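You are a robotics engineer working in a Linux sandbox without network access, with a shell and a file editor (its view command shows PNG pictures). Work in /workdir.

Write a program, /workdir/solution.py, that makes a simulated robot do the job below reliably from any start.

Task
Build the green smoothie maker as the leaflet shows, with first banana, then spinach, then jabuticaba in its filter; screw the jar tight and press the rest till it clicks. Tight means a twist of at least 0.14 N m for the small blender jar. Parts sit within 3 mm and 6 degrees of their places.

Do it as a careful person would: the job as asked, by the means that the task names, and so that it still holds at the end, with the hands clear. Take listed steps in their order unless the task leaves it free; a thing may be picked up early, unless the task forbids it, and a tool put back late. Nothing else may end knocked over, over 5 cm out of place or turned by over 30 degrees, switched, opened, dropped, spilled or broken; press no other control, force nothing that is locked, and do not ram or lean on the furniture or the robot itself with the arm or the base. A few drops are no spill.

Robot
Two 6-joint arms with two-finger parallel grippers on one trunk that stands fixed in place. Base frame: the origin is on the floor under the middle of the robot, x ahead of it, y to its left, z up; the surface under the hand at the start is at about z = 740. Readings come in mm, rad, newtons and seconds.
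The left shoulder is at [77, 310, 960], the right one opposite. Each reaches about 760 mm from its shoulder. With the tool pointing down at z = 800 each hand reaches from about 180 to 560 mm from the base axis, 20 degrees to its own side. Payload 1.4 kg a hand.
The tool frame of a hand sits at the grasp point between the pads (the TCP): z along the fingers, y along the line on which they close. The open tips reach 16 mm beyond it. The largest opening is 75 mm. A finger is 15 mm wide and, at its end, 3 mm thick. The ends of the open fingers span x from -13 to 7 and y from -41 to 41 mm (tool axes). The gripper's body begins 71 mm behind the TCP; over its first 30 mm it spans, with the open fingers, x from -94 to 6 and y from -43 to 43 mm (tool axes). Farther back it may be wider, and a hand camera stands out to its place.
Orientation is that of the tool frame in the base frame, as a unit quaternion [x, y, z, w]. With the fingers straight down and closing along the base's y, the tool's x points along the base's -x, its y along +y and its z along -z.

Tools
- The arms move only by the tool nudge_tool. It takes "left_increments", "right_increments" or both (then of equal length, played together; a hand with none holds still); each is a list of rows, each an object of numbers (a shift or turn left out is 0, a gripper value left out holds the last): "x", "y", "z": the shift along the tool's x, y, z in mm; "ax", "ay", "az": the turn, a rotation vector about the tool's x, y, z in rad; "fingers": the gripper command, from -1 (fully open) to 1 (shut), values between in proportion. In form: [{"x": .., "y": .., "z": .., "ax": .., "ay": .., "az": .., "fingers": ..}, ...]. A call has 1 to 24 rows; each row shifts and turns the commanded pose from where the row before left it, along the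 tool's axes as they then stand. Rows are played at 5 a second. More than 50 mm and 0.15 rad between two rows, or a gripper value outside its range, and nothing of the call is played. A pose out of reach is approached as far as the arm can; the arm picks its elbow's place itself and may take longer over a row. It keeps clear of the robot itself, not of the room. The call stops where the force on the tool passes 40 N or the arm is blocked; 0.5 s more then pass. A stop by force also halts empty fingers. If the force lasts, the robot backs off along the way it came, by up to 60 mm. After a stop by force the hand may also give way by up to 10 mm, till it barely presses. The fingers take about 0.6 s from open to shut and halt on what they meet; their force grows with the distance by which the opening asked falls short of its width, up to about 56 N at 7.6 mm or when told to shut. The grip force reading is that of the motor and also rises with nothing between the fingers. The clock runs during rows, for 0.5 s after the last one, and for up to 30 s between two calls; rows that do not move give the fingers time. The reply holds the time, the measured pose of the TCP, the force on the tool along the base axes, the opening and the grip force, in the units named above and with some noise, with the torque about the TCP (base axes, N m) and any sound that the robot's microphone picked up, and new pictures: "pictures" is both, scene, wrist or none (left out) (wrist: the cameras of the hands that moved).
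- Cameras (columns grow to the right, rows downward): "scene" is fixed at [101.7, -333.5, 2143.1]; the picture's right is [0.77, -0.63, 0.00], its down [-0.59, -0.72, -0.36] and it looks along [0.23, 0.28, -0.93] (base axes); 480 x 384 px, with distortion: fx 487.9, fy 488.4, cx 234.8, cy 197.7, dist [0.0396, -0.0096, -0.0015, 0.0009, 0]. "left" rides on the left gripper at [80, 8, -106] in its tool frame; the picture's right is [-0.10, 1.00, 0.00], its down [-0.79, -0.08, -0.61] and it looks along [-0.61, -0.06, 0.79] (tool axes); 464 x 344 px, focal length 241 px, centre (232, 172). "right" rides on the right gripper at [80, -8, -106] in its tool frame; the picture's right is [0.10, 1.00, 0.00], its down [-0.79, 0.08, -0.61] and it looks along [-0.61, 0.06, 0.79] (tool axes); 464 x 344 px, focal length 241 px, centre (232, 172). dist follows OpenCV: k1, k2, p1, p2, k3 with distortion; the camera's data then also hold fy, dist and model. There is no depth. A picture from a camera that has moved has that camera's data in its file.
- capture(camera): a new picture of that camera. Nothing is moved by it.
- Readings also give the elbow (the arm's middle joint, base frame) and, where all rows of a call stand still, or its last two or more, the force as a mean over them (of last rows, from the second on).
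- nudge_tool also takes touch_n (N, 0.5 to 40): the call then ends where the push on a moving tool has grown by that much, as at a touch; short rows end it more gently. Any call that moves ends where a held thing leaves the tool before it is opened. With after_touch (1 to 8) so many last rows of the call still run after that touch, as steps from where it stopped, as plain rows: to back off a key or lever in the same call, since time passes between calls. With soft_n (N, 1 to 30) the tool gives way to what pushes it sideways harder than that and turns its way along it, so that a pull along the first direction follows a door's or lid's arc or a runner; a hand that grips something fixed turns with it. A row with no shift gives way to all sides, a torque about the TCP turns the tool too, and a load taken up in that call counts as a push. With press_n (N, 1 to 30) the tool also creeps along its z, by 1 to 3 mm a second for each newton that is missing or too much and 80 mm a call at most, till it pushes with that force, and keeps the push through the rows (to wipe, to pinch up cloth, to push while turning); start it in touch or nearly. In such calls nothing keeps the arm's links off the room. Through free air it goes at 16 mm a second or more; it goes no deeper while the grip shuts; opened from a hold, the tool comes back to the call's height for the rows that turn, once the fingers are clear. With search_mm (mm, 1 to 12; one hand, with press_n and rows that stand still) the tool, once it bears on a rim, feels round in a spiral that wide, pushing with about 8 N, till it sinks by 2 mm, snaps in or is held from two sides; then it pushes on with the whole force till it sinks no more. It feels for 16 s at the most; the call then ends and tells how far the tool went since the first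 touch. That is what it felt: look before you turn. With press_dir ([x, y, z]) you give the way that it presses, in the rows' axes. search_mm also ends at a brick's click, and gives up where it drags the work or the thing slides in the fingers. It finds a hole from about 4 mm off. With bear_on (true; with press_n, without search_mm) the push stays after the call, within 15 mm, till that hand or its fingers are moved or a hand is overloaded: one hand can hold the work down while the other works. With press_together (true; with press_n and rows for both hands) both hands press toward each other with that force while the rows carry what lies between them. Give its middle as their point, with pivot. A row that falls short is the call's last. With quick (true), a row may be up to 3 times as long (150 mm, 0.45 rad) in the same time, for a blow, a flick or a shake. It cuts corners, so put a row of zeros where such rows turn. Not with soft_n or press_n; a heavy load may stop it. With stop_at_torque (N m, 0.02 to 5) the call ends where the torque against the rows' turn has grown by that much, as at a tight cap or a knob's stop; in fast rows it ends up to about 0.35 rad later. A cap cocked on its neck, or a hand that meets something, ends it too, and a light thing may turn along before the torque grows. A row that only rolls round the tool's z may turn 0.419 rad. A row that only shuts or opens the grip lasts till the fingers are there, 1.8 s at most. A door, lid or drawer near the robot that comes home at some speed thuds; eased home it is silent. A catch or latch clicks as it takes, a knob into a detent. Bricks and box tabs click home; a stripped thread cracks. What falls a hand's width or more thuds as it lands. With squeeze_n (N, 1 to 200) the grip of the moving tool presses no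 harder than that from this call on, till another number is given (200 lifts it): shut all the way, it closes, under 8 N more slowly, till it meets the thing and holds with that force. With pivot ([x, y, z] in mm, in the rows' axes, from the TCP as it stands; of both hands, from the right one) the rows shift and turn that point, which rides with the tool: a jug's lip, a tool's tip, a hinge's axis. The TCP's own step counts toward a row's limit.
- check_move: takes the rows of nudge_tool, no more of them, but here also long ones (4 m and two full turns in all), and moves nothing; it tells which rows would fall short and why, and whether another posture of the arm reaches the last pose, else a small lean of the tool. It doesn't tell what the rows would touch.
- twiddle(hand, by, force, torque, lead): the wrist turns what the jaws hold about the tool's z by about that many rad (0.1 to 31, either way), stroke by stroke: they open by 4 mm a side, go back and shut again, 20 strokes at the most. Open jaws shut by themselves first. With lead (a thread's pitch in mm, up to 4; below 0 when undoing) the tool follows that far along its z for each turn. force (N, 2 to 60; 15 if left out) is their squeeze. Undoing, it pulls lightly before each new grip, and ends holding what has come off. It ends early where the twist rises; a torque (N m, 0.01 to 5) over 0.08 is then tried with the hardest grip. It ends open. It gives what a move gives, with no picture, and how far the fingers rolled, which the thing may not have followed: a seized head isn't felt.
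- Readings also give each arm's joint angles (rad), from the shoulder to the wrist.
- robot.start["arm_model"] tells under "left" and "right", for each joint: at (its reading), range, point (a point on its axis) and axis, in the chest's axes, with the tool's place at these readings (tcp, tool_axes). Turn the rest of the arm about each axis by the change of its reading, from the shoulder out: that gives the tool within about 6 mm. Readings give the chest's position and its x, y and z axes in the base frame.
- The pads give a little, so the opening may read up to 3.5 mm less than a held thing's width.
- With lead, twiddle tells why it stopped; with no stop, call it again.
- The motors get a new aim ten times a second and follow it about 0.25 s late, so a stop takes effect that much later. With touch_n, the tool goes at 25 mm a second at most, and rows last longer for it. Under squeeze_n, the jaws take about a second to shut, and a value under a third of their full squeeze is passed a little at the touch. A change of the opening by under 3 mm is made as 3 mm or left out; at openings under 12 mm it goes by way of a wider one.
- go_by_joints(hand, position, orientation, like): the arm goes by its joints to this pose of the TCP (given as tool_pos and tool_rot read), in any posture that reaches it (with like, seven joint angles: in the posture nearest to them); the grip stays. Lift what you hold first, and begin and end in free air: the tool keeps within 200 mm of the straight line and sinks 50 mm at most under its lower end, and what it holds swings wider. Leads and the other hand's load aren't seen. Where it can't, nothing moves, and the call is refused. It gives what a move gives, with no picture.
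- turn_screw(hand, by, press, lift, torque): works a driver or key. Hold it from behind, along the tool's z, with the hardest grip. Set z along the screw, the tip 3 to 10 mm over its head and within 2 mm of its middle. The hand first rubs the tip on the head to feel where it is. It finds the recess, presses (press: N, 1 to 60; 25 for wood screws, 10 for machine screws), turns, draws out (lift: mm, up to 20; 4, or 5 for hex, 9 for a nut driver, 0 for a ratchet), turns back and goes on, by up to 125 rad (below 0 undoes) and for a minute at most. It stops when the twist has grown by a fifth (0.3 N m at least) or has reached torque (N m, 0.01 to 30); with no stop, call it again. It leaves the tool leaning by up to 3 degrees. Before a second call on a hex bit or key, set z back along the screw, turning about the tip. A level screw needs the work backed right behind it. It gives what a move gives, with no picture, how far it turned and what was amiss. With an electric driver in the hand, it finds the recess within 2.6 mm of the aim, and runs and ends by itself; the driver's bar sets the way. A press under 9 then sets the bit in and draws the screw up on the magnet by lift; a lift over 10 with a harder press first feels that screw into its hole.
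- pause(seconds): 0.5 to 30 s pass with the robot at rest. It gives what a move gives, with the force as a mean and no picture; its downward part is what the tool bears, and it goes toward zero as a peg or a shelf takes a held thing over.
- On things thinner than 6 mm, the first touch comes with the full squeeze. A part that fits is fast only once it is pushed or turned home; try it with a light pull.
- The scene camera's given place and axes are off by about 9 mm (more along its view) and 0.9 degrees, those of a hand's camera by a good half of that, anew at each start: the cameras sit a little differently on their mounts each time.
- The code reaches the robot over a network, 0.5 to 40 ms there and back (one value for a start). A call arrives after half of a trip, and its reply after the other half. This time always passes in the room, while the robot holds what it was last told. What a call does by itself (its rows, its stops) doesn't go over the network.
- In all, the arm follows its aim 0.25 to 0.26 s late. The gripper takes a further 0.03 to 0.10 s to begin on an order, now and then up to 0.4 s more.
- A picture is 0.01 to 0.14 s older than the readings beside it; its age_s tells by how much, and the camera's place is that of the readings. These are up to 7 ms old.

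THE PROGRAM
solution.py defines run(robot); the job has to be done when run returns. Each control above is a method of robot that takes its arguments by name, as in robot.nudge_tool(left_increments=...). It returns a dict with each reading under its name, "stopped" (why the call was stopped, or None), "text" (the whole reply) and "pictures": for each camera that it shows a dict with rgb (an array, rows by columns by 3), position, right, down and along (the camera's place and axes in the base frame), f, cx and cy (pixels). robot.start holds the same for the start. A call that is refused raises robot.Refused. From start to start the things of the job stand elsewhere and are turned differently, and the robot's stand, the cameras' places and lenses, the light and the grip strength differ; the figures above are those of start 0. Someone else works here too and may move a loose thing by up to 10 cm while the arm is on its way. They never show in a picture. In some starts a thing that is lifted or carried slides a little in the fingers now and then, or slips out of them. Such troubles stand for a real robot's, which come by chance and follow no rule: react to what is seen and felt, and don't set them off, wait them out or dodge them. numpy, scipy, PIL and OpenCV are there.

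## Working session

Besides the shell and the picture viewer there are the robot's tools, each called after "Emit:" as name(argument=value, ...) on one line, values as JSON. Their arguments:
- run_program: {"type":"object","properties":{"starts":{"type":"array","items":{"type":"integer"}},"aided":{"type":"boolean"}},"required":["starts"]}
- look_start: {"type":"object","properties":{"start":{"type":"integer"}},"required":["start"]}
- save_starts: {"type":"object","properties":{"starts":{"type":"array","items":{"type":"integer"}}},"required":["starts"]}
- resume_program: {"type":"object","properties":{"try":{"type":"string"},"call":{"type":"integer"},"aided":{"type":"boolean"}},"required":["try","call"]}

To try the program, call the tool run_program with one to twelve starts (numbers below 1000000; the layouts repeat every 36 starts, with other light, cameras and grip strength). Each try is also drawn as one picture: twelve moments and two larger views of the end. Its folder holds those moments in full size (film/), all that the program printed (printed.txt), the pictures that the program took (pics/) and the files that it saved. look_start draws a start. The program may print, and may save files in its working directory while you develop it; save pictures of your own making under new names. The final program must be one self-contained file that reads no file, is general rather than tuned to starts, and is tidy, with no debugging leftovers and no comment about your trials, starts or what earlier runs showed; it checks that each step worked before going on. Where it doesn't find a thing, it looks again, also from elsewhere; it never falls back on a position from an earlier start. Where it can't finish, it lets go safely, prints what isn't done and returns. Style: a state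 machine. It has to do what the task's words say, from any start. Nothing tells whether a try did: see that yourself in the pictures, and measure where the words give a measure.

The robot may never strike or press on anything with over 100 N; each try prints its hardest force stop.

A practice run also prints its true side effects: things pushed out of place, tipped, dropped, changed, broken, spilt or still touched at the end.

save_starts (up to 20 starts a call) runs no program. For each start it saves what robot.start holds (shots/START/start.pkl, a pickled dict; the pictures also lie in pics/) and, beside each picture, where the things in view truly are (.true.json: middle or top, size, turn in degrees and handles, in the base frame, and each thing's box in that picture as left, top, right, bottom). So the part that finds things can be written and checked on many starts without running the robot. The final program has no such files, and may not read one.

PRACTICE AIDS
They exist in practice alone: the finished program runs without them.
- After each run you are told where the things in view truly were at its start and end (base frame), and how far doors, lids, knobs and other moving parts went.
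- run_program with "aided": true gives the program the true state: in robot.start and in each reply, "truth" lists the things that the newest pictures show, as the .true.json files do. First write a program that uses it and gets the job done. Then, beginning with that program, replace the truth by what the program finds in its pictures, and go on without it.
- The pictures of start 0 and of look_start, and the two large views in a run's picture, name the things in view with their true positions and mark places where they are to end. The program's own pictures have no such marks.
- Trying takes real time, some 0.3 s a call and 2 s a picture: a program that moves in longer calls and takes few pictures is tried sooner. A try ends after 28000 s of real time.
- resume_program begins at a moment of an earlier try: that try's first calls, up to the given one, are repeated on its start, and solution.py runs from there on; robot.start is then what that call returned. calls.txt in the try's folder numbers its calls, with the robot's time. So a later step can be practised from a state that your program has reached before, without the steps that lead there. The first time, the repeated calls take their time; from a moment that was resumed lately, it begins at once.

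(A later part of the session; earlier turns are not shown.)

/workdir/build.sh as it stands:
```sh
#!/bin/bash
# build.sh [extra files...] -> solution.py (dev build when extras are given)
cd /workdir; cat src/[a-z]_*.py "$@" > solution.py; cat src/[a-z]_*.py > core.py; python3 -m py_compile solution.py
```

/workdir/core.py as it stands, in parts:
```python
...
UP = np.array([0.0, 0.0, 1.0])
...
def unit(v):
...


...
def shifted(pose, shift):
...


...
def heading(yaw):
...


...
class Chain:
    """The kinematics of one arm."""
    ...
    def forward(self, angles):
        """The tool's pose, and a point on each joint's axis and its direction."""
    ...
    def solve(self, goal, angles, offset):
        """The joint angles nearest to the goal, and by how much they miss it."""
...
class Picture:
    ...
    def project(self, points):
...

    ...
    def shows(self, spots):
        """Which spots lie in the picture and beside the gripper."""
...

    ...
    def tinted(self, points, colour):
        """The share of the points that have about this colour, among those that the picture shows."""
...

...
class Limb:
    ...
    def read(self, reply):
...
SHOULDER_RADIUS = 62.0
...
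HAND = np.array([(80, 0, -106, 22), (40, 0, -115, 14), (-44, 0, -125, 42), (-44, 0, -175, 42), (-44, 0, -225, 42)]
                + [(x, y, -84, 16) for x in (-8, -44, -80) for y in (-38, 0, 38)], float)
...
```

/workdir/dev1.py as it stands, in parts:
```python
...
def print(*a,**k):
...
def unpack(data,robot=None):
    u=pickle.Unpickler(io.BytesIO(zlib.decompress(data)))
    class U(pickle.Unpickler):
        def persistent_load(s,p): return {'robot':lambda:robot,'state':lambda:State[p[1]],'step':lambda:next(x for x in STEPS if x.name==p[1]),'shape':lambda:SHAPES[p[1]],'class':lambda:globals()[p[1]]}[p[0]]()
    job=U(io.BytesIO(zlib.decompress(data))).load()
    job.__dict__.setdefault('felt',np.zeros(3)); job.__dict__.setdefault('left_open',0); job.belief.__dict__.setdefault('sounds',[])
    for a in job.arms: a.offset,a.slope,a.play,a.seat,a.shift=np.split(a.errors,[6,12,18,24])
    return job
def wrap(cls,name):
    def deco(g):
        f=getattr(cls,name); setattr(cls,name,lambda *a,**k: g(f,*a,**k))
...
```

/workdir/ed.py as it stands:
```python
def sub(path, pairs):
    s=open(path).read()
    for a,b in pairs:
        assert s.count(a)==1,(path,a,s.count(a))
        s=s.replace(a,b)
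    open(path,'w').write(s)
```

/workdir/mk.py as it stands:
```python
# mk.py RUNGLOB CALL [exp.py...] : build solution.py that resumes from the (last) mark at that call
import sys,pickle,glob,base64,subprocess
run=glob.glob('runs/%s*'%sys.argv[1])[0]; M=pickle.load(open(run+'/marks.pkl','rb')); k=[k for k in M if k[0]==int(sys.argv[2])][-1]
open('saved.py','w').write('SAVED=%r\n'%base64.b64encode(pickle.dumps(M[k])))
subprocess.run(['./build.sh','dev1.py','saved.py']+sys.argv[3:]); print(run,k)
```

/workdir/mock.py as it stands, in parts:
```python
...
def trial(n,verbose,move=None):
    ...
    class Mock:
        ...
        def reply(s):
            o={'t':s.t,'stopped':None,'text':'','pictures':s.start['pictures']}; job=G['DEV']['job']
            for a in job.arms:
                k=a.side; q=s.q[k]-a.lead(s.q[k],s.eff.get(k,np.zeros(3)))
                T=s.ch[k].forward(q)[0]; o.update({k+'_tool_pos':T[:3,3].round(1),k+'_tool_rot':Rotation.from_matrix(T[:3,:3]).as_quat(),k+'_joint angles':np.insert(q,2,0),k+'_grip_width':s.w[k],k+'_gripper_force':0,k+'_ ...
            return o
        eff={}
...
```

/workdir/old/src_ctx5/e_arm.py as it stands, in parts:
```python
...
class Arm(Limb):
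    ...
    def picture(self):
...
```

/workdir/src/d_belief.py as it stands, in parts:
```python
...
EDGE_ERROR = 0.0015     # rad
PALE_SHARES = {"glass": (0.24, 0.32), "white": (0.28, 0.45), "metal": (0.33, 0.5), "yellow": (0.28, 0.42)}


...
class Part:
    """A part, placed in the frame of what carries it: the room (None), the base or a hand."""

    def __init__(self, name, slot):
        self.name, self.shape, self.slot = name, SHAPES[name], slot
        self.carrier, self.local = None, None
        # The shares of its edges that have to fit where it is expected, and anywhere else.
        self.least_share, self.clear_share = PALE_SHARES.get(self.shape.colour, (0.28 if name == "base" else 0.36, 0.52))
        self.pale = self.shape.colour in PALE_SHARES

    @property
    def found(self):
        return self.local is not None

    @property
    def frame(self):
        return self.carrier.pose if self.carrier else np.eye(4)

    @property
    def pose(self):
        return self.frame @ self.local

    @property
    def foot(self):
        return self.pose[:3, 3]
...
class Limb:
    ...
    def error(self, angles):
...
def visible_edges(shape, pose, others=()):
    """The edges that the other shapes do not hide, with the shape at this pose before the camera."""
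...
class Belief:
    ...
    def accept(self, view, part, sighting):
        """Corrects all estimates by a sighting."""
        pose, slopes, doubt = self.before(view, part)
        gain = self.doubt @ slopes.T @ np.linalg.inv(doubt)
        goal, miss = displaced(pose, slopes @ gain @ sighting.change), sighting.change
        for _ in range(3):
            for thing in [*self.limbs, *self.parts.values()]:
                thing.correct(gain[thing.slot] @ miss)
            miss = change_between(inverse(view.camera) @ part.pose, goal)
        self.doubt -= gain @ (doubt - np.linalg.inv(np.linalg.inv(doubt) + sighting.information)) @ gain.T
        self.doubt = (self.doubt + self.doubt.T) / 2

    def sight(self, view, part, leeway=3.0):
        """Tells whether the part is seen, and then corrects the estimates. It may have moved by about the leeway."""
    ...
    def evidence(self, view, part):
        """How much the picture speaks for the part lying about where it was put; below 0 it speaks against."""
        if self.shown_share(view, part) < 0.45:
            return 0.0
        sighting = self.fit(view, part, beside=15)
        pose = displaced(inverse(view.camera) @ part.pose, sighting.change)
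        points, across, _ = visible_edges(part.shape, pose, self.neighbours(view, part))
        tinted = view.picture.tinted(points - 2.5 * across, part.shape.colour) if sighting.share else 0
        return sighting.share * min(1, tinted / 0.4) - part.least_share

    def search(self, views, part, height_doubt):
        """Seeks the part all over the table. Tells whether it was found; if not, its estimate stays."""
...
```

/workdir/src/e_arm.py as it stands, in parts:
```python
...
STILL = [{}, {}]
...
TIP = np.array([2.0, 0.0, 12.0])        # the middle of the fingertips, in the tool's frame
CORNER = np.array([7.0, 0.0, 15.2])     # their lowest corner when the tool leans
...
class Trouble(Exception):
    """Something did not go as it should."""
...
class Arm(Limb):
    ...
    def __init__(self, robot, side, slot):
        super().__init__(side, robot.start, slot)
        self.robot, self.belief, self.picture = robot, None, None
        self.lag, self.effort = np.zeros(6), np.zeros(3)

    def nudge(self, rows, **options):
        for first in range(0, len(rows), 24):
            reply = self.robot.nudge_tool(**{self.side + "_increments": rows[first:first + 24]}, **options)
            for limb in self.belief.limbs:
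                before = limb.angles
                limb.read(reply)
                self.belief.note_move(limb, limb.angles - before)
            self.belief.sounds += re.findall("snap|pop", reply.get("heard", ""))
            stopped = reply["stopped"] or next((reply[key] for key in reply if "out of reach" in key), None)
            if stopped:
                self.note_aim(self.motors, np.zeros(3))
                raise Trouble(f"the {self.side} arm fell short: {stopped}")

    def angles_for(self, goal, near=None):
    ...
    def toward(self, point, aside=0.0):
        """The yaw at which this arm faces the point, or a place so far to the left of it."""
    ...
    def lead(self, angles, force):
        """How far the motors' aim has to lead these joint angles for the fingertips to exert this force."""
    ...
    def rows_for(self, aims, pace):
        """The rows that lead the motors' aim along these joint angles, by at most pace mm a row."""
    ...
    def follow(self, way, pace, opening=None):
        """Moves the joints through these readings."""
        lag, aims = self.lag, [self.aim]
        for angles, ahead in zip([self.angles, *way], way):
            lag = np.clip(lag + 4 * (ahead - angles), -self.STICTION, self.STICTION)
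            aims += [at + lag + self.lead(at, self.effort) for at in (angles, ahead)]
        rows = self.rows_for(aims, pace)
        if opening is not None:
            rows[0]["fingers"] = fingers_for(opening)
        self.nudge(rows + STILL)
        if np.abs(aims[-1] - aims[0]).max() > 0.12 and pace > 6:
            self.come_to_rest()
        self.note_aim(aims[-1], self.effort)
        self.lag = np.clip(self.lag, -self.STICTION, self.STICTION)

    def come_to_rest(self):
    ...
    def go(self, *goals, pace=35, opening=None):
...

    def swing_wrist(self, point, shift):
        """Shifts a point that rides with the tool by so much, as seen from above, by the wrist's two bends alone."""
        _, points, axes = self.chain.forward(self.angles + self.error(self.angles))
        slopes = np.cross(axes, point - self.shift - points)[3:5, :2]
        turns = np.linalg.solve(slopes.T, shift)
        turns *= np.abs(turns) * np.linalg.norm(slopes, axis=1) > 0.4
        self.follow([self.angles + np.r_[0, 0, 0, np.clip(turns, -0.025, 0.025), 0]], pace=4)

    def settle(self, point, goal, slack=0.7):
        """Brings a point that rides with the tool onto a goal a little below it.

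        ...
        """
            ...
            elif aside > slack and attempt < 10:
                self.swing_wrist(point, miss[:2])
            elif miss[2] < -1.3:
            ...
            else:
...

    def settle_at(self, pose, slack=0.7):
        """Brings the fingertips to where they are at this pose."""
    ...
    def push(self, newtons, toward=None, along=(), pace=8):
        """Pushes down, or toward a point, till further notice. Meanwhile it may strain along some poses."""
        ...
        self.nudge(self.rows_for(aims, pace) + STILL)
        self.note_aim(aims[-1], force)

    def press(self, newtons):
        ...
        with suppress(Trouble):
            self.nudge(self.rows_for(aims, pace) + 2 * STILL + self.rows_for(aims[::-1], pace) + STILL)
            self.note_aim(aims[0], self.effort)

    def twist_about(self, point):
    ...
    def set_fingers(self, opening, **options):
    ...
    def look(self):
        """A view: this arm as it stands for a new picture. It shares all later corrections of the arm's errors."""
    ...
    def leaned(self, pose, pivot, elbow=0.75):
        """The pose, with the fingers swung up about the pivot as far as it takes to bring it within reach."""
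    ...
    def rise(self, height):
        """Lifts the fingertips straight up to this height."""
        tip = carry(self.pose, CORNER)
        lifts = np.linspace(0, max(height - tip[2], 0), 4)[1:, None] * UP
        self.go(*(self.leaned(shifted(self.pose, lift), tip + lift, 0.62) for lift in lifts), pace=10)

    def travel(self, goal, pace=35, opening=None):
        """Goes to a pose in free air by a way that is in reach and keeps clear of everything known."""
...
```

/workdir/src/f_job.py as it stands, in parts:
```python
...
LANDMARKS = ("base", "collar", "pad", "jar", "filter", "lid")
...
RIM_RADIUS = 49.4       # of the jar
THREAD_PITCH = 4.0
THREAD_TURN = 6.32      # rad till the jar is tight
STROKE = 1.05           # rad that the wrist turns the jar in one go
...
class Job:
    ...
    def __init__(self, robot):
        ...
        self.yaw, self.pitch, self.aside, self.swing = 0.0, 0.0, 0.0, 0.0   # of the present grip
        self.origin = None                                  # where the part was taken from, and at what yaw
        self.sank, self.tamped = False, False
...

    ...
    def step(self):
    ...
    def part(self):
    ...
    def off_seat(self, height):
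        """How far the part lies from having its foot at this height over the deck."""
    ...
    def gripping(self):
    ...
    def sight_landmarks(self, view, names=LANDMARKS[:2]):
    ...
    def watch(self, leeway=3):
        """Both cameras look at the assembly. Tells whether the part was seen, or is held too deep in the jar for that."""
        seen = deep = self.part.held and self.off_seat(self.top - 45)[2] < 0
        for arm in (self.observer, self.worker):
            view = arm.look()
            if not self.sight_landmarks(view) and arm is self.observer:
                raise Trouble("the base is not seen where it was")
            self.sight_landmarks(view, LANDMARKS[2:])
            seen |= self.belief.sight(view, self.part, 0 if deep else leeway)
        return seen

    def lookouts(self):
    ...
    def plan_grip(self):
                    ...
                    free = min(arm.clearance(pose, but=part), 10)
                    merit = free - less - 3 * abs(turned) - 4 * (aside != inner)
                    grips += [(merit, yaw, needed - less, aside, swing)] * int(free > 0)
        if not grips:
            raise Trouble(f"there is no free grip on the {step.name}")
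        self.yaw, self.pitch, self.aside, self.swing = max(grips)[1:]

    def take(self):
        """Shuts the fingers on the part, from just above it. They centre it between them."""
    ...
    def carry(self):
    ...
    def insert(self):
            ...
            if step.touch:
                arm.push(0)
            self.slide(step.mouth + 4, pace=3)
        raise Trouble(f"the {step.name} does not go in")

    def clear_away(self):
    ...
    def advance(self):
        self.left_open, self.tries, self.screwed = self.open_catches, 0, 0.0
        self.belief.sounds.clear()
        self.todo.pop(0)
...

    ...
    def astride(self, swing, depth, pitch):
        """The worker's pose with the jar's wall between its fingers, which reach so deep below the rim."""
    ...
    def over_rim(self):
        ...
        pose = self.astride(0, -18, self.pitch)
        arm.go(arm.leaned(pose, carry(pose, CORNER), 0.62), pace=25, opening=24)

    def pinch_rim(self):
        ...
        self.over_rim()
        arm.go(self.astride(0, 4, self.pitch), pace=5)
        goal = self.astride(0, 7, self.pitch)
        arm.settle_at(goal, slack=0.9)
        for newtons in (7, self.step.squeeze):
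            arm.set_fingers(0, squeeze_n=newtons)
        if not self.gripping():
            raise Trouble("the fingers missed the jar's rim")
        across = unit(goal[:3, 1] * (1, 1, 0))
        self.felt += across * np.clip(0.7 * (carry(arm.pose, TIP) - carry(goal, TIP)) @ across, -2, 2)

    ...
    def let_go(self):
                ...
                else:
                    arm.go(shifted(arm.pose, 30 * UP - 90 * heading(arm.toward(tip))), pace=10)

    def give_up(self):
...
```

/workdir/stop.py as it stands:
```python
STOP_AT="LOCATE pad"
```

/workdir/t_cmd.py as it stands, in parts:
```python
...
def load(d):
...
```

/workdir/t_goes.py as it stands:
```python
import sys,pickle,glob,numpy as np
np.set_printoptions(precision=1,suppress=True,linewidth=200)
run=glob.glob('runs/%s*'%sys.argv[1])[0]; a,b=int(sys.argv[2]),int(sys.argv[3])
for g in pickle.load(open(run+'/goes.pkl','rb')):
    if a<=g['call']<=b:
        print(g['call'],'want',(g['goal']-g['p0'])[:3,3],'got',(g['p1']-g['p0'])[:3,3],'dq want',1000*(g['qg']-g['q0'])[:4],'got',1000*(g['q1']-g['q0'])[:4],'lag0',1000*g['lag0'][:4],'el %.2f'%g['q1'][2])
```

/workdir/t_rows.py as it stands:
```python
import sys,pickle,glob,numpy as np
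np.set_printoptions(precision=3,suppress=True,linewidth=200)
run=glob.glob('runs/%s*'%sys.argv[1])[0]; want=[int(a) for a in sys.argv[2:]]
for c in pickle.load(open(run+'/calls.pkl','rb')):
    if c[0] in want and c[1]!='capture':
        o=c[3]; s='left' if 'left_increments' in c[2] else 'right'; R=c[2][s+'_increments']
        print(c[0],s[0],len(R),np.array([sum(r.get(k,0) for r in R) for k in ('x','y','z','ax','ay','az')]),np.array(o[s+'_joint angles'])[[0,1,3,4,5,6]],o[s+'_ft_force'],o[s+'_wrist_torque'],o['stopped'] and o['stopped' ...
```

View /workdir/v.png

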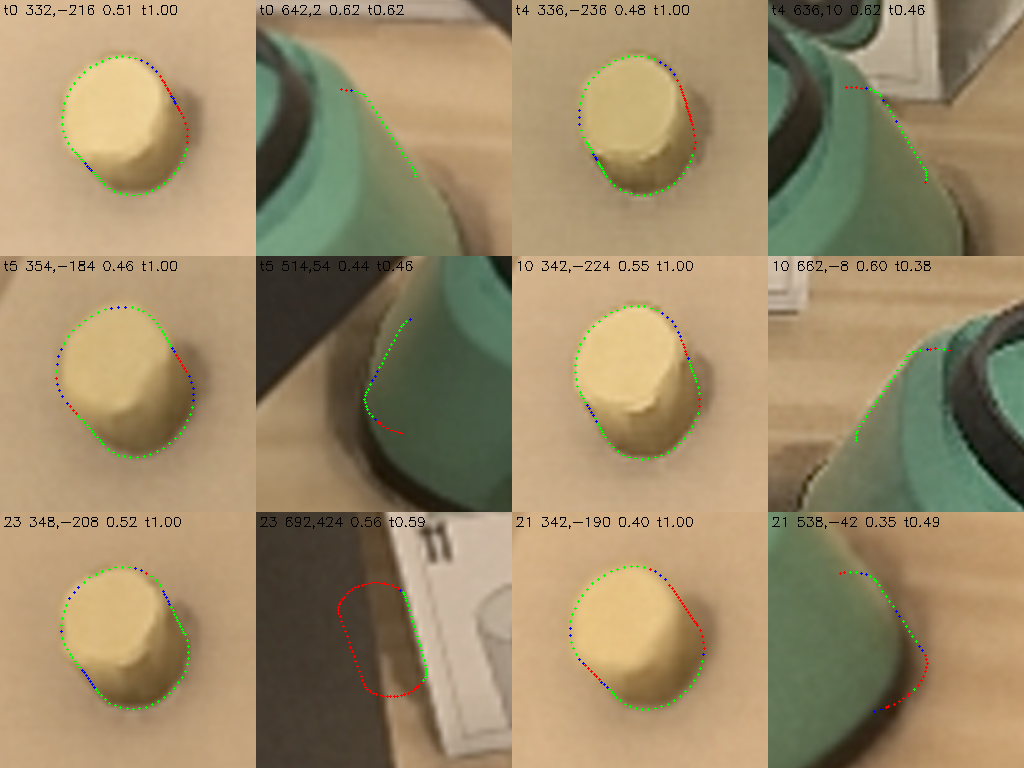

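```bash
cd /workdir && python3 - <<'EOF'
from ed import sub
sub('src/d_belief.py',[
('''        tinted = view.picture.tinted(points - 2.5 * across, part.shape.colour) if sighting.share else 0
        return sighting.share * min(1, tinted / 0.4) - part.least_share
''','''        tinted = view.picture.tinted(points - 2.5 * across, part.shape.colour) if sighting.share else 0
        shown = view.picture.shows(view.picture.project(points)).sum() / max(len(visible_edges(part.shape, pose)[0]), 1)
        return sighting.share * min(1, tinted / part.least_tint, shown / 0.6) - part.least_share
'''),
('''PALE_SHARES = {"glass": (0.24, 0.32), "white": (0.28, 0.45), "metal": (0.33, 0.5), "yellow": (0.28, 0.42)}
''','''
# The share of a part's edges that has to fit where it is expected, the same anywhere else, and the share that has its colour.
SHARES = (0.36, 0.52, 0.4)
PALE_SHARES = {"glass": (0.24, 0.32, 0.4), "white": (0.28, 0.45, 0.4), "metal": (0.33, 0.5, 0.4), "yellow": (0.28, 0.39, 0.8)}
SHADED_SHARES = (0.28, 0.52, 0.4)       # for the base, which lies in the shadow of what is held over it
'''),
('''        # The shares of its edges that have to fit where it is expected, and anywhere else.
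        self.least_share, self.clear_share = PALE_SHARES.get(self.shape.colour, (0.28 if name == "base" else 0.36, 0.52))
''','''        shares = PALE_SHARES.get(self.shape.colour, SHADED_SHARES if name == "base" else SHARES)
        self.least_share, self.clear_share, self.least_tint = shares
''')])
sub('src/e_arm.py',[
('''        self.lag, self.effort = np.zeros(6), np.zeros(3)
''','''        self.aim, self.effort = self.angles, np.zeros(3)    # what the motors aim at, and the force that this exerts
'''),
('''            stopped = reply["stopped"] or next((reply[key] for key in reply if "out of reach" in key), None)
            if stopped:
                self.note_aim(self.motors, np.zeros(3))
''','''            stopped = reply["stopped"] or next((reply[key] for key in reply if "out of reach" in key), None)
            if stopped:
                for limb in self.belief.limbs if reply["stopped"] else [self]:
                    limb.aim, limb.effort = limb.motors, np.zeros(3)
'''),
('''    @property
    def aim(self):
        return self.angles + self.lag + self.lead(self.angles, self.effort)

    def note_aim(self, aim, effort):
        self.lag, self.effort = aim - self.angles - self.lead(self.angles, effort), effort
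''','''    @property
    def lag(self):
        """By how much friction keeps the joints from their aim."""
        return self.aim - self.angles - self.lead(self.angles, self.effort)
'''),
('''        self.note_aim(aims[-1], self.effort)
        self.lag = np.clip(self.lag, -self.STICTION, self.STICTION)
''','''        self.aim = aims[-1]
        self.aim = self.aim - self.lag + np.clip(self.lag, -self.STICTION, self.STICTION)
'''),
('''        self.note_aim(aims[-1], force)
''','''        self.aim, self.effort = aims[-1], force
'''),
('''            self.nudge(self.rows_for(aims, pace) + 2 * STILL + self.rows_for(aims[::-1], pace) + STILL)
            self.note_aim(aims[0], self.effort)
''','''            self.nudge(self.rows_for(aims, pace) + 2 * STILL + self.rows_for(aims[::-1], pace) + STILL)
'''),
('''    def swing_wrist(self, point, shift):
        """Shifts a point that rides with the tool by so much, as seen from above, by the wrist's two bends alone."""
        _, points, axes = self.chain.forward(self.angles + self.error(self.angles))
        slopes = np.cross(axes, point - self.shift - points)[3:5, :2]
        turns = np.linalg.solve(slopes.T, shift)
''','''    def swing_wrist(self, point, shift, ways=np.eye(2, 3)):
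        """Shifts a point that rides with the tool by so much along two ways, by the wrist's two bends alone."""
        _, points, axes = self.chain.forward(self.angles + self.error(self.angles))
        slopes = np.cross(axes, point - self.shift - points)[3:5] @ ways.T
        turns = np.linalg.solve(slopes.T, ways @ shift)
'''),
('''self.swing_wrist(point, miss[:2])''','''self.swing_wrist(point, miss)'''),
('''        tip = carry(self.pose, CORNER)
        lifts = np.linspace(0, max(height - tip[2], 0), 4)[1:, None] * UP
        self.go(*(self.leaned(shifted(self.pose, lift), tip + lift, 0.62) for lift in lifts), pace=10)
''','''        for _ in range(3):
            tip = carry(self.pose, CORNER)
            if tip[2] > height - 6:
                break
            lifts = np.linspace(0, height - tip[2], 4)[1:, None] * UP
            self.go(*(self.leaned(shifted(self.pose, lift), tip + lift, 0.62) for lift in lifts), pace=10)
''')])
sub('src/f_job.py',[
('''        seen = deep = self.part.held and self.off_seat(self.top - 45)[2] < 0
        for arm in (self.observer, self.worker):
            view = arm.look()
            if not self.sight_landmarks(view) and arm is self.observer:
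                raise Trouble("the base is not seen where it was")
            self.sight_landmarks(view, LANDMARKS[2:])
            seen |= self.belief.sight(view, self.part, 0 if deep else leeway)
        return seen
''','''        part, in_place = self.part, False
        seen = deep = part.held and self.off_seat(self.top - 45)[2] < 0
        for arm in (self.observer, self.worker):
            view = arm.look()
            in_place |= self.sight_landmarks(view)
            self.sight_landmarks(view, LANDMARKS[2:])
            seen |= self.belief.sight(view, part, 0 if deep or seen and part.pale and not part.held else leeway)
        if not in_place:
            raise Trouble("the base is not seen where it was")
        return seen
'''),
('''        arm.go(arm.leaned(pose, carry(pose, CORNER), 0.62), pace=25, opening=24)
''','''        arm.travel(arm.leaned(pose, carry(pose, CORNER), 0.62), pace=25, opening=24)
'''),
('''        arm.go(self.astride(0, 4, self.pitch), pace=5)
        goal = self.astride(0, 7, self.pitch)
        arm.settle_at(goal, slack=0.9)
        for newtons in (7, self.step.squeeze):
            arm.set_fingers(0, squeeze_n=newtons)
        if not self.gripping():
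            raise Trouble("the fingers missed the jar's rim")
        across = unit(goal[:3, 1] * (1, 1, 0))
''','''        goal = self.astride(0, PINCH_DEPTH, self.pitch)
        across = unit(goal[:3, 1] * (1, 1, 0))
        arm.go(self.astride(0, 0, self.pitch), goal, pace=5)
        arm.come_to_rest()
        for _ in range(5):
            miss = carry(goal, TIP) - carry(arm.pose, TIP)
            if abs(miss @ across) > 0.9 or abs(miss[2]) > 2:
                arm.swing_wrist(carry(arm.pose, TIP), miss, np.array([across, UP]))
        for newtons in (7, self.step.squeeze):
            arm.set_fingers(0, squeeze_n=newtons)
        if not self.gripping():
            raise Trouble("the fingers missed the jar's rim")
'''),
('''        arm.push(0)
        arm.set_fingers(24)
        arm.rise(jar.foot[2] + jar.shape.height + 18)
''','''        arm.push(0)
        arm.set_fingers(24)
        self.clear_away()
'''),
('''THREAD_PITCH = 4.0
''','''PINCH_DEPTH = 12.0      # of the fingertips below that rim
THREAD_PITCH = 4.0
'''),
('''                    arm.go(shifted(arm.pose, 30 * UP - 90 * heading(arm.toward(tip))), pace=10)
''','''                    arm.go(*(shifted(arm.pose, up * UP - back * heading(arm.toward(tip))) for back, up in ((10, 10), (90, 40))), pace=10)
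''')])
sub('dev1.py',[("    for a in job.arms: a.offset","    for a in job.arms:\n        if 'lag' in a.__dict__: a.aim=a.angles+a.__dict__.pop('lag')+0\n    for n,p in job.parts.items(): q=Part(n,p.slot); p.least_share,p.clear_share,p.least_tint=q.least_share,q.clear_share,q.least_tint\n    for a in job.arms: a.offset")])
EOF
grep -n "note_aim\|\.lag" src/*.py mock.py dev1.py | cut -c1-160; ./build.sh dev1.py; cat mock.py | head -70
```

```text
src/e_arm.py:113:        lag, aims = self.lag, [self.aim]
src/e_arm.py:124:        self.aim = self.aim - self.lag + np.clip(self.lag, -self.STICTION, self.STICTION)
dev1.py:83:        rec=dict(side=arm.side,state=DEV['job'].state.name,step=DEV['job'].todo[0].name if DEV['job'].todo else '',call=arm.robot.n,q0=arm.angles,m0=
dev1.py:84:        f(arm,*goals,**k); rec.update(q1=arm.angles,m1=arm.motors,lag1=arm.lag,p1=arm.pose,call1=arm.robot.n); GOES.append(rec)
# mock.py start... [-v] : dry-runs the state machine on an ideal robot with ideal sight
import sys,pickle,json,numpy as np,os,time
from scipy.spatial.transform import Rotation
def ups(fr):
    while fr: yield fr; fr=fr.f_back
def trial(n,verbose,move=None):
    G={'__name__':'builtins'}; exec(compile(''.join(open(f).read() for f in ['/workdir/core.py','/workdir/dev1.py']),'sol','exec'),G); G['DRY']=True
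    class Mock:
        Refused=type('Refused',(Exception,),{})
        def __init__(s):
            s.start=st=pickle.load(open('/workdir/shots/%d/start.pkl'%n,'rb')); s.t=0; s.near=(999,''); s.gap={}
            st['truth']=json.load(open('/workdir/shots/%d/pics/000_scene.true.json'%n))['things']
            for t in st['truth']:
                if move and t['name']=='green motor base': t['centre'][0]+=move[0]; t['centre'][1]+=move[1]
            s.ch={k:G['Chain'](st['arm_model'][k],np.array(st['chest position'])) for k in G['SIDES']}; s.q={k:c.home.copy() for k,c in s.ch.items()}; s.w={k:75. for k in s.q}
            s.aim={k:s.ch[k].forward(s.q[k])[0] for k in s.q}
        def reply(s):
            o={'t':s.t,'stopped':None,'text':'','pictures':s.start['pictures']}; job=G['DEV']['job']
            for a in job.arms:
                k=a.side; q=s.q[k]-a.lead(s.q[k],s.eff.get(k,np.zeros(3)))
                T=s.ch[k].forward(q)[0]; o.update({k+'_tool_pos':T[:3,3].round(1),k+'_tool_rot':Rotation.from_matrix(T[:3,:3]).as_quat(),k+'_joint angles':np.insert(q,2,0),k+'_grip_width':s.w[k],k+'_gripper_force':0,k+'_ft_force':[0,0,0],k+'_wrist_torque':[0,0,.7*(job.screwed+(sys._getframe(1) and s.turning())>6.2)]})
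            return o
        eff={}
        def turning(s):
            fr=next((x for x in ups(sys._getframe(1)) if x.f_code.co_name=='stroke' and 'twists' in x.f_locals),None)
            return .075*len(fr.f_locals['twists']) if fr else 0
        def nudge_tool(s,**kw):
            job=G['DEV']['job']; fr=sys._getframe(3); fn=fr.f_code.co_name
            for a in job.arms:
                k=a.side
                for r in kw.get(k+'_increments',[]):
                    d=np.array([r.get(a,0) for a in('x','y','z','ax','ay','az')]); assert np.linalg.norm(d[:3])<=50 and np.linalg.norm(d[3:])<=.15,d
                    s.aim[k]=s.aim[k]@G['displaced'](np.eye(4),d); s.q[k],miss=s.ch[k].solve(s.aim[k],s.q[k],0); s.t+=.2
                    if 'fingers' in r: s.w[k]=max((1-r['fingers'])*37.5,job.step.width if 'squeeze_n' in kw else 0)
                    key='%s %s'%(job.state.name,job.todo[0].name if job.todo else '')
                    if fn=='follow' and any(x.f_code.co_name=='travel' for x in ups(fr)) and job.base.found and not a.effort.any():
                        c=a.clearance(s.aim[k]); s.gap[key]=min(s.gap.get(key,999),c)
                    dd=np.linalg.norm(s.aim['left'][:3,3]-s.aim['right'][:3,3])
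                    if fn=='follow' and dd<s.near[0]: s.near=(dd,key)
                if fn=='push' and k+'_increments' in kw: s.eff={**s.eff,k:fr.f_locals['force']}
            s.t+=.5; o=s.reply()
            if fn=='press' and fr.f_locals['newtons']>15: o['heard']='snap'
            if job.todo and '-p' in sys.argv and (job.state.name=='RELEASE' and job.step.name in('pad','gasket','filter','lid','cap') or job.state.name=='SCREW') and 'pop' not in job.belief.sounds: o['heard']='pop'
            return o
        def capture(s,camera):
            o=s.reply(); o['pictures']={camera:dict(s.start['pictures'][camera],rgb=np.full((344,464,3),120,np.uint8))}; return o
    G['Arm'].STICTION=np.zeros(6); G['Limb'].BACKLASH=np.zeros(6)
    G['fit_mount']=lambda p,m,o:m
    G['Belief'].fit=lambda B,v,p,**k:G['Sighting'](np.zeros(6),np.zeros((6,6)),B.shown_share(v,p))
    G['Belief'].sight=lambda B,v,p,leeway=3:p.found and B.shown_share(v,p)>.2 and B.fit(v,p).share>0
    def search(B,views,p,h):
        if not views: return False
        old=p.local; B.put(p,G['pose_of'](position=G['true_foot'](p.name)*(1,1,0)+G['UP']*p.shape.rests_at),G['spread'](1))
        if max(B.shown_share(v,p) for v in views)>.6: return True
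        p.local=old; return False
    G['Belief'].search=search
    G['Belief'].find_bearing=lambda B,views,p,rods,near=0,within=0: np.radians(G['TRUTH']['base']['yaw']-90) if p.name=='base' else near if p.carrier else np.radians(G['TRUTH']['jar']['yaw'])
    G['Picture'].darkening=lambda *a:.2
    r=Mock(); t0=time.time(); G['run'](r); O=G['OUT']
    if verbose: print('\n'.join(l[:170] for l in O if not l.startswith('  final')))
    else:
        print(n,G['true_foot']('base')[:2].round(),' '.join(l.split()[4]+('/'+l.split()[2] if abs(float(l.split()[2]))>.01 else '') for l in O if l.startswith('  grip')),'|',[l for l in O if l.startswith('END')][0][4:-15],'arms %.0f %s'%r.near,{k:round(v) for k,v in r.gap.items() if v<4})
        for l in O:
            if not l.startswith((' ','==','END','The smoothie')): print('      ',l[:1500])
if __name__=='__main__':
    mv=[tuple(map(float,a[1:].split(','))) for a in sys.argv if a.startswith('m') and ',' in a]
    for a in sys.argv[1:]:
        if a.isdigit(): trial(int(a),'-v' in sys.argv,mv[0] if mv else None)
```

```bash
cd /workdir && python3 t_rows.py 051_start21 660 662 663 670 673 674 675 676 677 678 | cut -c1-170; python3 - <<'EOF'
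import pickle,numpy as np
s=pickle.load(open('/workdir/shots/21/start.pkl','rb')); print(np.round(s['arm_model']['right']['range'],2).tolist())
EOF
python3 t_rows.py 051_start22 620 621 622 | cut -c1-170; python3 t_goes.py 051_start22 619 622 | cut -c1-200
```

```text
660 r 3 [0 0 0 0 0 0] [ 0.401  0.604  1.152  0.492  1.134 -0.234] [-3.1, -2.0, 0.8] [-0.02, -0.04, 0.12] None
662 r 12 [58.413 11.735 21.142 -0.058  0.173  0.079] [ 0.401  0.606  1.154  0.497  1.133 -0.236] [-0.6, -3.6, 7.8] [-0.22, 0.12, 0.18] None
663 r 7 [ 5.422  0.857 -1.617  0.059  0.002  0.039] [ 0.412  0.571  1.216  0.449  1.187 -0.187] [-2.2, -3.2, 8.0] [-0.06, 0.08, 0.15] None
670 r 7 [ 1.802  0.466 -2.163  0.064 -0.006  0.04 ] [0.546 0.415 1.461 0.318 1.735 0.169] [-1.9, -4.2, 7.6] [0.05, -0.08, 0.34] None
673 r 7 [ 0.558  0.613 -2.815  0.062 -0.01   0.041] [0.618 0.417 1.45  0.375 1.983 0.342] [-3.7, -5.3, 7.1] [0.15, -0.28, 0.45] None
674 r 7 [-0.493  1.347 -3.215  0.059 -0.012  0.043] [0.632 0.433 1.419 0.412 2.04  0.386] [-1.1, -5.5, 6.3] [0.12, -0.2, 0.79] None
675 r 7 [-0.162  1.209 -3.489  0.06  -0.011  0.044] [0.653 0.454 1.391 0.442 2.122 0.457] [1.8, -4.9, 6.1] [0.04, -0.12, 0.88] None
676 r 10 [-51.33    1.131  -5.101  -0.03   -0.143   0.043] [0.651 0.454 1.388 0.436 2.115 0.407] [-5.1, -5.3, -0.1] [0.11, -0.23, 0.75] None
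677 r 3 [0 0 0 0 0 0] [0.648 0.452 1.388 0.428 2.094 0.356] [1.2, 0.6, 1.5] [-0.01, -0.02, 0.03] None
678 r 8 [-20.539  -0.845 -13.786   0.002   0.006  -0.004] [0.649 0.469 1.279 0.525 2.107 0.368] [-1.4, -1.7, -0.5] [0.0, 0.03, 0.0] None
[[-2.58, 3.02], [-1.54, 2.06], [0.0, 0.0], [0.03, 3.05], [-1.54, 1.54], [0.03, 3.11], [-2.06, 2.06]]
621 r 24 [  3.035  20.259 -26.116   0.599  -0.604   0.753] [ 0.63  -0.522  2.724  0.11   2.318  0.522] [-0.7, -0.5, 2.3] [-0.02, 0.09, 0.09] None
622 r 10 [72.88   3.137 41.731 -0.002 -0.003  0.003] [ 0.628 -0.393  2.838 -0.127  2.32   0.524] [0.3, 0.3, 1.1] [-0.01, 0.02, 0.01] None
```

```bash
cd /workdir && cat > t_body2.py <<'EOF'
import sys,pickle,glob,numpy as np
exec(open('core.py').read()+open('dev1.py').read())
P=__builtins__.print
np.set_printoptions(precision=2)
rows=[]
for run in sorted(glob.glob('runs/04[03]*')+glob.glob('runs/051*')):
    M=pickle.load(open(run+'/marks.pkl','rb')); job=unpack(list(M.values())[0]['job']); A={x.side:x for x in job.arms}
    for c in pickle.load(open(run+'/calls.pkl','rb')):
        if c[1]=='capture': continue
        o=c[3]; s='left' if 'left_increments' in c[2] else 'right'; arm=A[s]; q=np.array(o[s+'_joint angles'])[Chain.JOINTS]
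        T,pts,ax=arm.chain.forward(q); gap=(np.linalg.norm(carry(T,HAND[:,:3])-arm.chain.points[1],axis=1)-SHOULDER_RADIUS-HAND[:,3]); bad=[o[k][:70] for k in o if 'out of reach' in k and 'body' in o[k]]
        rows.append((gap.min(),gap.argmin(),run[5:],c[0],s[0],q,pts[4].round(),bad))
for r in sorted(rows,key=lambda r:r[0])[:8]+[r for r in rows if r[-1]]: P('%.0f'%r[0],*r[1:])
P()
for r in sorted(rows,key=lambda r:-r[5][2])[:8]: P('%.0f'%r[0],*r[1:])
EOF
python3 t_body2.py | cut -c1-200
```

```text
-11 0 040_start3 555 r [ 0.12 -0.6   2.47  0.74  1.6   0.03] [ 253. -276. 1120.] ["row 1 (row 1: the arm would meet the robot's body; short by 7.0 mm and"]
-11 0 040_start3 557 r [ 0.12 -0.6   2.47  0.74  1.6   0.03] [ 253. -276. 1120.] ["row 1 (row 1: the arm would meet the robot's body; short by 9.0 mm and"]
-11 0 040_start3 559 r [ 0.12 -0.6   2.47  0.74  1.6   0.03] [ 253. -276. 1120.] ["row 1 (row 1: the arm would meet the robot's body; short by 8.0 mm and"]
-11 0 040_start3 561 r [ 0.12 -0.6   2.47  0.74  1.6   0.03] [ 253. -276. 1120.] ["row 1 (row 1: the arm would meet the robot's body; short by 8.0 mm and"]
-11 0 040_start3 563 r [ 0.12 -0.6   2.47  0.74  1.6   0.03] [ 253. -276. 1120.] ["row 1 (row 1: the arm would meet the robot's body; short by 8.0 mm and"]
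-11 0 040_start3 565 r [ 0.12 -0.6   2.47  0.74  1.6   0.03] [ 253. -276. 1120.] ["row 1 (row 1: the arm would meet the robot's body; short by 8.0 mm and"]
-10 0 040_start3 553 r [ 0.12 -0.61  2.46  0.75  1.6   0.03] [ 252. -276. 1123.] ["row 21 (row 21: the arm would meet the robot's body; short by 19.0 mm "]
-10 0 040_start4 169 l [ 0.02 -0.55  2.46  0.75  1.59  0.05] [ 263.  296. 1112.] ["row 19 (row 19: the arm would meet the robot's body; short by 27.0 mm "]
-7 0 040_start0 186 l [-0.15 -0.52  2.5   0.67  1.53  0.06] [ 265.  332. 1102.] ["row 20 (row 20: the arm would meet the robot's body; short by 13.0 mm "]
-7 0 040_start0 188 l [-0.16 -0.52  2.5   0.67  1.53  0.06] [ 265.  332. 1102.] ["row 1 (row 1: the arm would meet the robot's body; short by 8.0 mm and"]
-7 0 040_start0 190 l [-0.16 -0.52  2.5   0.67  1.53  0.06] [ 265.  332. 1102.] ["row 1 (row 1: the arm would meet the robot's body; short by 8.0 mm and"]
-7 0 040_start0 192 l [-0.16 -0.52  2.5   0.67  1.53  0.06] [ 265.  332. 1102.] ["row 1 (row 1: the arm would meet the robot's body; short by 8.0 mm and"]
-7 0 040_start0 194 l [-0.16 -0.52  2.5   0.67  1.53  0.06] [ 265.  332. 1102.] ["row 1 (row 1: the arm would meet the robot's body; short by 8.0 mm and"]
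-7 0 040_start0 196 l [-0.16 -0.52  2.5   0.67  1.53  0.06] [ 265.  332. 1102.] ["row 1 (row 1: the arm would meet the robot's body; short by 8.0 mm and"]
-7 0 040_start0 198 l [-0.16 -0.52  2.5   0.67  1.53  0.06] [ 265.  332. 1102.] ["row 1 (row 1: the arm would meet the robot's body; short by 8.0 mm and"]
-10 0 040_start3 553 r [ 0.12 -0.61  2.46  0.75  1.6   0.03] [ 252. -276. 1123.] ["row 21 (row 21: the arm would meet the robot's body; short by 19.0 mm "]
-11 0 040_start3 555 r [ 0.12 -0.6   2.47  0.74  1.6   0.03] [ 253. -276. 1120.] ["row 1 (row 1: the arm would meet the robot's body; short by 7.0 mm and"]
-11 0 040_start3 557 r [ 0.12 -0.6   2.47  0.74  1.6   0.03] [ 253. -276. 1120.] ["row 1 (row 1: the arm would meet the robot's body; short by 9.0 mm and"]
-11 0 040_start3 559 r [ 0.12 -0.6   2.47  0.74  1.6   0.03] [ 253. -276. 1120.] ["row 1 (row 1: the arm would meet the robot's body; short by 8.0 mm and"]
-11 0 040_start3 561 r [ 0.12 -0.6   2.47  0.74  1.6   0.03] [ 253. -276. 1120.] ["row 1 (row 1: the arm would meet the robot's body; short by 8.0 mm and"]
-11 0 040_start3 563 r [ 0.12 -0.6   2.47  0.74  1.6   0.03] [ 253. -276. 1120.] ["row 1 (row 1: the arm would meet the robot's body; short by 8.0 mm and"]
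-11 0 040_start3 565 r [ 0.12 -0.6   2.47  0.74  1.6   0.03] [ 253. -276. 1120.] ["row 1 (row 1: the arm would meet the robot's body; short by 8.0 mm and"]
-10 0 040_start4 169 l [ 0.02 -0.55  2.46  0.75  1.59  0.05] [ 263.  296. 1112.] ["row 19 (row 19: the arm would meet the robot's body; short by 27.0 mm "]
-10 0 040_start4 171 l [ 0.02 -0.54  2.46  0.75  1.59  0.05] [ 263.  296. 1112.] ["row 1 (row 1: the arm would meet the robot's body; short by 11.0 mm an"]
-10 0 040_start4 173 l [ 0.02 -0.54  2.46  0.75  1.59  0.05] [ 263.  296. 1112.] ["row 1 (row 1: the arm would meet the robot's body; short by 10.0 mm an"]
-10 0 040_start4 175 l [ 0.02 -0.54  2.46  0.75  1.59  0.05] [ 263.  296. 1112.] ["row 1 (row 1: the arm would meet the robot's body; short by 10.0 mm an"]
-10 0 040_start4 177 l [ 0.02 -0.54  2.46  0.75  1.59  0.05] [ 263.  296. 1112.] ["row 1 (row 1: the arm would meet the robot's body; short by 10.0 mm an"]
-10 0 040_start4 179 l [ 0.02 -0.54  2.46  0.75  1.59  0.05] [ 263.  296. 1112.] ["row 1 (row 1: the arm would meet the robot's body; short by 11.0 mm an"]
-10 0 040_start4 181 l [ 0.02 -0.54  2.46  0.75  1.59  0.05] [ 263.  296. 1112.] ["row 1 (row 1: the arm would meet the robot's body; short by 10.0 mm an"]
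-0 0 040_start6 183 l [-0.24 -0.54  2.66  0.45  1.54  0.01] [ 252.  347. 1067.] ["row 8 (row 8: the arm would meet the robot's body; short by 15.0 mm an"]
1 0 040_start6 188 l [-0.22 -0.49  2.54  0.57  1.56  0.03] [ 267.  347. 1087.] ["row 4 (row 4: the arm would meet the robot's body; short by 22.0 mm an"]
2 0 040_start6 193 l [-0.22 -0.46  2.56  0.55  1.56  0.03] [ 269.  347. 1079.] ["row 3 (row 3: the arm would meet the robot's body; short by 7.0 mm and"]
-2 0 040_start7 223 l [-0.14 -0.51  2.54  0.59  1.64  0.02] [ 266.  330. 1090.] ["row 20 (row 20: the arm would meet the robot's body; short by 12.0 mm "]
47 4 051_start22 622 r [ 0.63 -0.39  2.84 -0.13  2.32  0.52] [ 225. -181. 1033.] ["row 3 (row 3: the arm would meet the robot's body; short by 3.0 mm and"]

25 4 051_start22 636 r [-0.05  0.23  3.   -0.95  0.97 -0.58] [ 261. -311.  949.] []
25 4 051_start22 637 r [-0.05  0.24  3.   -0.95  0.97 -0.58] [ 261. -311.  948.] []
25 4 051_start22 634 r [-0.06  0.2   3.   -0.91  0.97 -0.58] [ 261. -312.  952.] []
17 4 040_start2 625 r [ 0.32  0.28  2.99 -1.08  1.55 -0.02] [ 254. -235.  952.] []
18 4 040_start2 626 r [ 0.32  0.28  2.99 -1.09  1.54 -0.02] [ 255. -236.  954.] []
19 4 040_start2 627 r [ 0.32  0.28  2.98 -1.08  1.54 -0.02] [ 256. -235.  954.] []
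20 4 040_start2 629 r [ 0.33  0.28  2.98 -1.08  1.55 -0.02] [ 256. -234.  954.] []
26 4 051_start22 631 r [-0.06  0.02  2.98 -0.72  0.97 -0.58] [ 261. -312.  971.] []
```

```bash
cd /workdir && python3 - <<'EOF'
from ed import sub
sub('src/f_job.py',[
('''                    merit = free - less - 3 * abs(turned) - 4 * (aside != inner)
''','''                    failed = sum(abs(yaw - tried) < 0.15 for tried in self.yaws_tried)
                    merit = free - less - 3 * abs(turned) - 4 * (aside != inner) - 2 * failed
'''),
('''        self.yaw, self.pitch, self.aside, self.swing = max(grips)[1:]
''','''        self.yaw, self.pitch, self.aside, self.swing = max(grips)[1:]
        self.yaws_tried.append(self.yaw)
'''),
('''        self.origin = None                                  # where''','''        self.yaws_tried = []
        self.origin = None                                  # where'''),
('''        self.left_open, self.tries, self.screwed = self.open_catches, 0, 0.0
''','''        self.left_open, self.tries, self.screwed, self.yaws_tried = self.open_catches, 0, 0.0, []
''')])
sub('dev1.py',[("job.__dict__.setdefault('left_open',0);","job.__dict__.setdefault('left_open',0); job.__dict__.setdefault('yaws_tried',[]);")])
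EOF
./build.sh dev1.py; (time python3 mock.py 16 18 22 2>&1 | cut -c1-250) & (python3 t_surv.py banana 040 043 051 | awk '{print $1,$3,$0}' | sed 's/.*true/true/' | tr '\n' ';' | cut -c1-1500; echo); wait
```

```text
true 0.23 [0.23] false 0.00 [];true 0.36 [0.36] false 0.00 [];true 0.33 [0.33] false 0.00 [];true 0.33 [0.33] false 0.00 [];true 0.20 [0.2] false 0.00 [];true 0.18 [0.18] false 0.00 [];true 0.14 [0.14] false 0.00 [];true 0.23 [0.23] false 0.00 [];true 0.27 [0.27] false 0.00 [];true 0.32 [0.32] false 0.00 [];true 0.21 [0.21] false 0.00 [];true 0.26 [0.26] false 0.00 [];true 0.37 [0.37] false 0.00 [];true 0.29 [0.29] false 0.00 [];true 0.26 [0.26] false 0.00 [];true 0.23 [0.23] false 0.00 [];true 0.31 [0.31] false 0.00 [];true 0.27 [0.27] false 0.00 [];true 0.24 [0.24] false 0.00 [];true 0.12 [0.12] false 0.00 [];true 0.21 [0.21] false 0.00 [];true 0.24 [0.24] false 0.06 [ 0.11 -0.05];

16 [539. -20.] 30 30 32 34 32 52/0.44 40 44 24 24 48 48 | t791 calls 625 looks 227 arms 143 CARRY pad {}
18 [552.  59.] 24 24 26 28 26 58/0.28 52 54 24 24 44 52 | t794 calls 623 looks 227 arms 144 CARRY pad {}
22 [569.  63.] 28 28 30 32 30 62/0.31 54 56/0.50 24 24 46 52 | t803 calls 620 looks 227  arms 143 CARRY pad {}
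real	2m3.498s
user	2m1.126s
sys	0m0.491s
```

```bash
cd /workdir && python3 - <<'EOF'
from ed import sub
sub('dev1.py',[("    for a in job.arms:\n        if 'lag' in a.__dict__: a.aim=a.angles+a.__dict__.pop('lag')+0\n",""),
("np.split(a.errors,[6,12,18,24])\n","np.split(a.errors,[6,12,18,24])\n    for a in job.arms:\n        if 'lag' in a.__dict__: a.aim=a.angles+a.__dict__.pop('lag')+a.lead(a.angles,a.effort)\n")])
EOF
echo "STOP_AT='LOCATE filter'" > stop.py; grep -n "^== .* jar" runs/051_start18/log.txt | head -8; python3 mk.py 051_start18 356 stop.py; (for p in base collar lid jar filter cap impeller; do echo $p; python3 t_surv.py $p 043 051 | sed 's/.*true \([^ ]*\).*false \([^ ]*\).*/\1\/\2/' | tr '\n' ' '; echo; done > o1.txt 2>&1 &)
```

```text
215:== LOCATE jar #268 t395 try0
222:== GRASP jar #276 t405 try0
233:== CARRY jar #294 t434 try0
243:== INSERT jar #306 t448 try0
263:== RELEASE jar #356 t518 try0
264:== CHECK jar #360 t525 try0
268:== SCREW jar #362 t525 try0
295:== TIGHTEN jar #464 t730 try0
runs/051_start18 (356, 'RELEASE jar')
```

Emit:
resume_program(try="051_start18", call=356, aided=true)

```text
start 18: the program ran to its end; ended at 1220 s after 350 calls; force stops 0; side effects: none; picture: runs/052_start18/film.png
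truly, at the start (base frame, mm): green motor base middle [548.0, 59.0, 793.0], turned -97.0 degrees; jar pad middle [467.0, 396.0, 758.0], turned -89.0 degrees; impeller plate middle [360.0, 368.0, 759.0], turned -89.0 degrees; gasket middle [471.0, 261.0, 757.0], turned -89.0 degrees; filter tube middle [473.0, -367.0, 817.0], turned -89.0 degrees; banana chunk middle [344.0, -200.0, 768.0], turned -89.0 degrees; frozen spinach ball middle [346.0, -285.0, 764.0], turned -89.0 degrees; frozen jabuticaba middle [348.0, -370.0, 763.0], turned -89.0 degrees; drive clutch middle [356.0, 233.0, 756.0], turned -89.0 degrees; jar collar middle [575.0, 399.0, 769.0], turned -89.0 degrees; small blender jar middle [550.0, -239.0, 823.0], turned -89.0 degrees; black jar lid middle [579.0, 264.0, 761.0], turned -89.0 degrees; filler cap middle [568.0, -365.0, 762.0], turned -89.0 degrees; beige fruit board middle [451.0, -283.0, 746.0], turned -89.0 degrees; grey draining board middle [469.0, 326.0, 747.0], turned -89.0 degrees
truly, at the end (base frame, mm): green motor base middle [546.0, 61.0, 793.0], turned -100.0 degrees; impeller plate middle [550.0, 62.0, 865.0], turned -139.0 degrees; gasket middle [550.0, 61.0, 860.0], turned -126.0 degrees; filter tube middle [473.0, -367.0, 817.0], turned -89.0 degrees; banana chunk middle [344.0, -200.0, 768.0], turned -89.0 degrees; frozen spinach ball middle [346.0, -285.0, 764.0], turned -89.0 degrees; jar collar middle [550.0, 60.0, 859.0], turned -121.0 degrees; small blender jar middle [551.0, 41.0, 938.0], turned -85.0 degrees; black jar lid middle [579.0, 264.0, 761.0], turned -89.0 degrees; filler cap middle [568.0, -365.0, 762.0], turned -89.0 degrees; grey draining board middle [469.0, 326.0, 747.0], turned -89.0 degrees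; blender leaflet middle [798.0, 252.0, 873.0], turned -91.0 degrees
```

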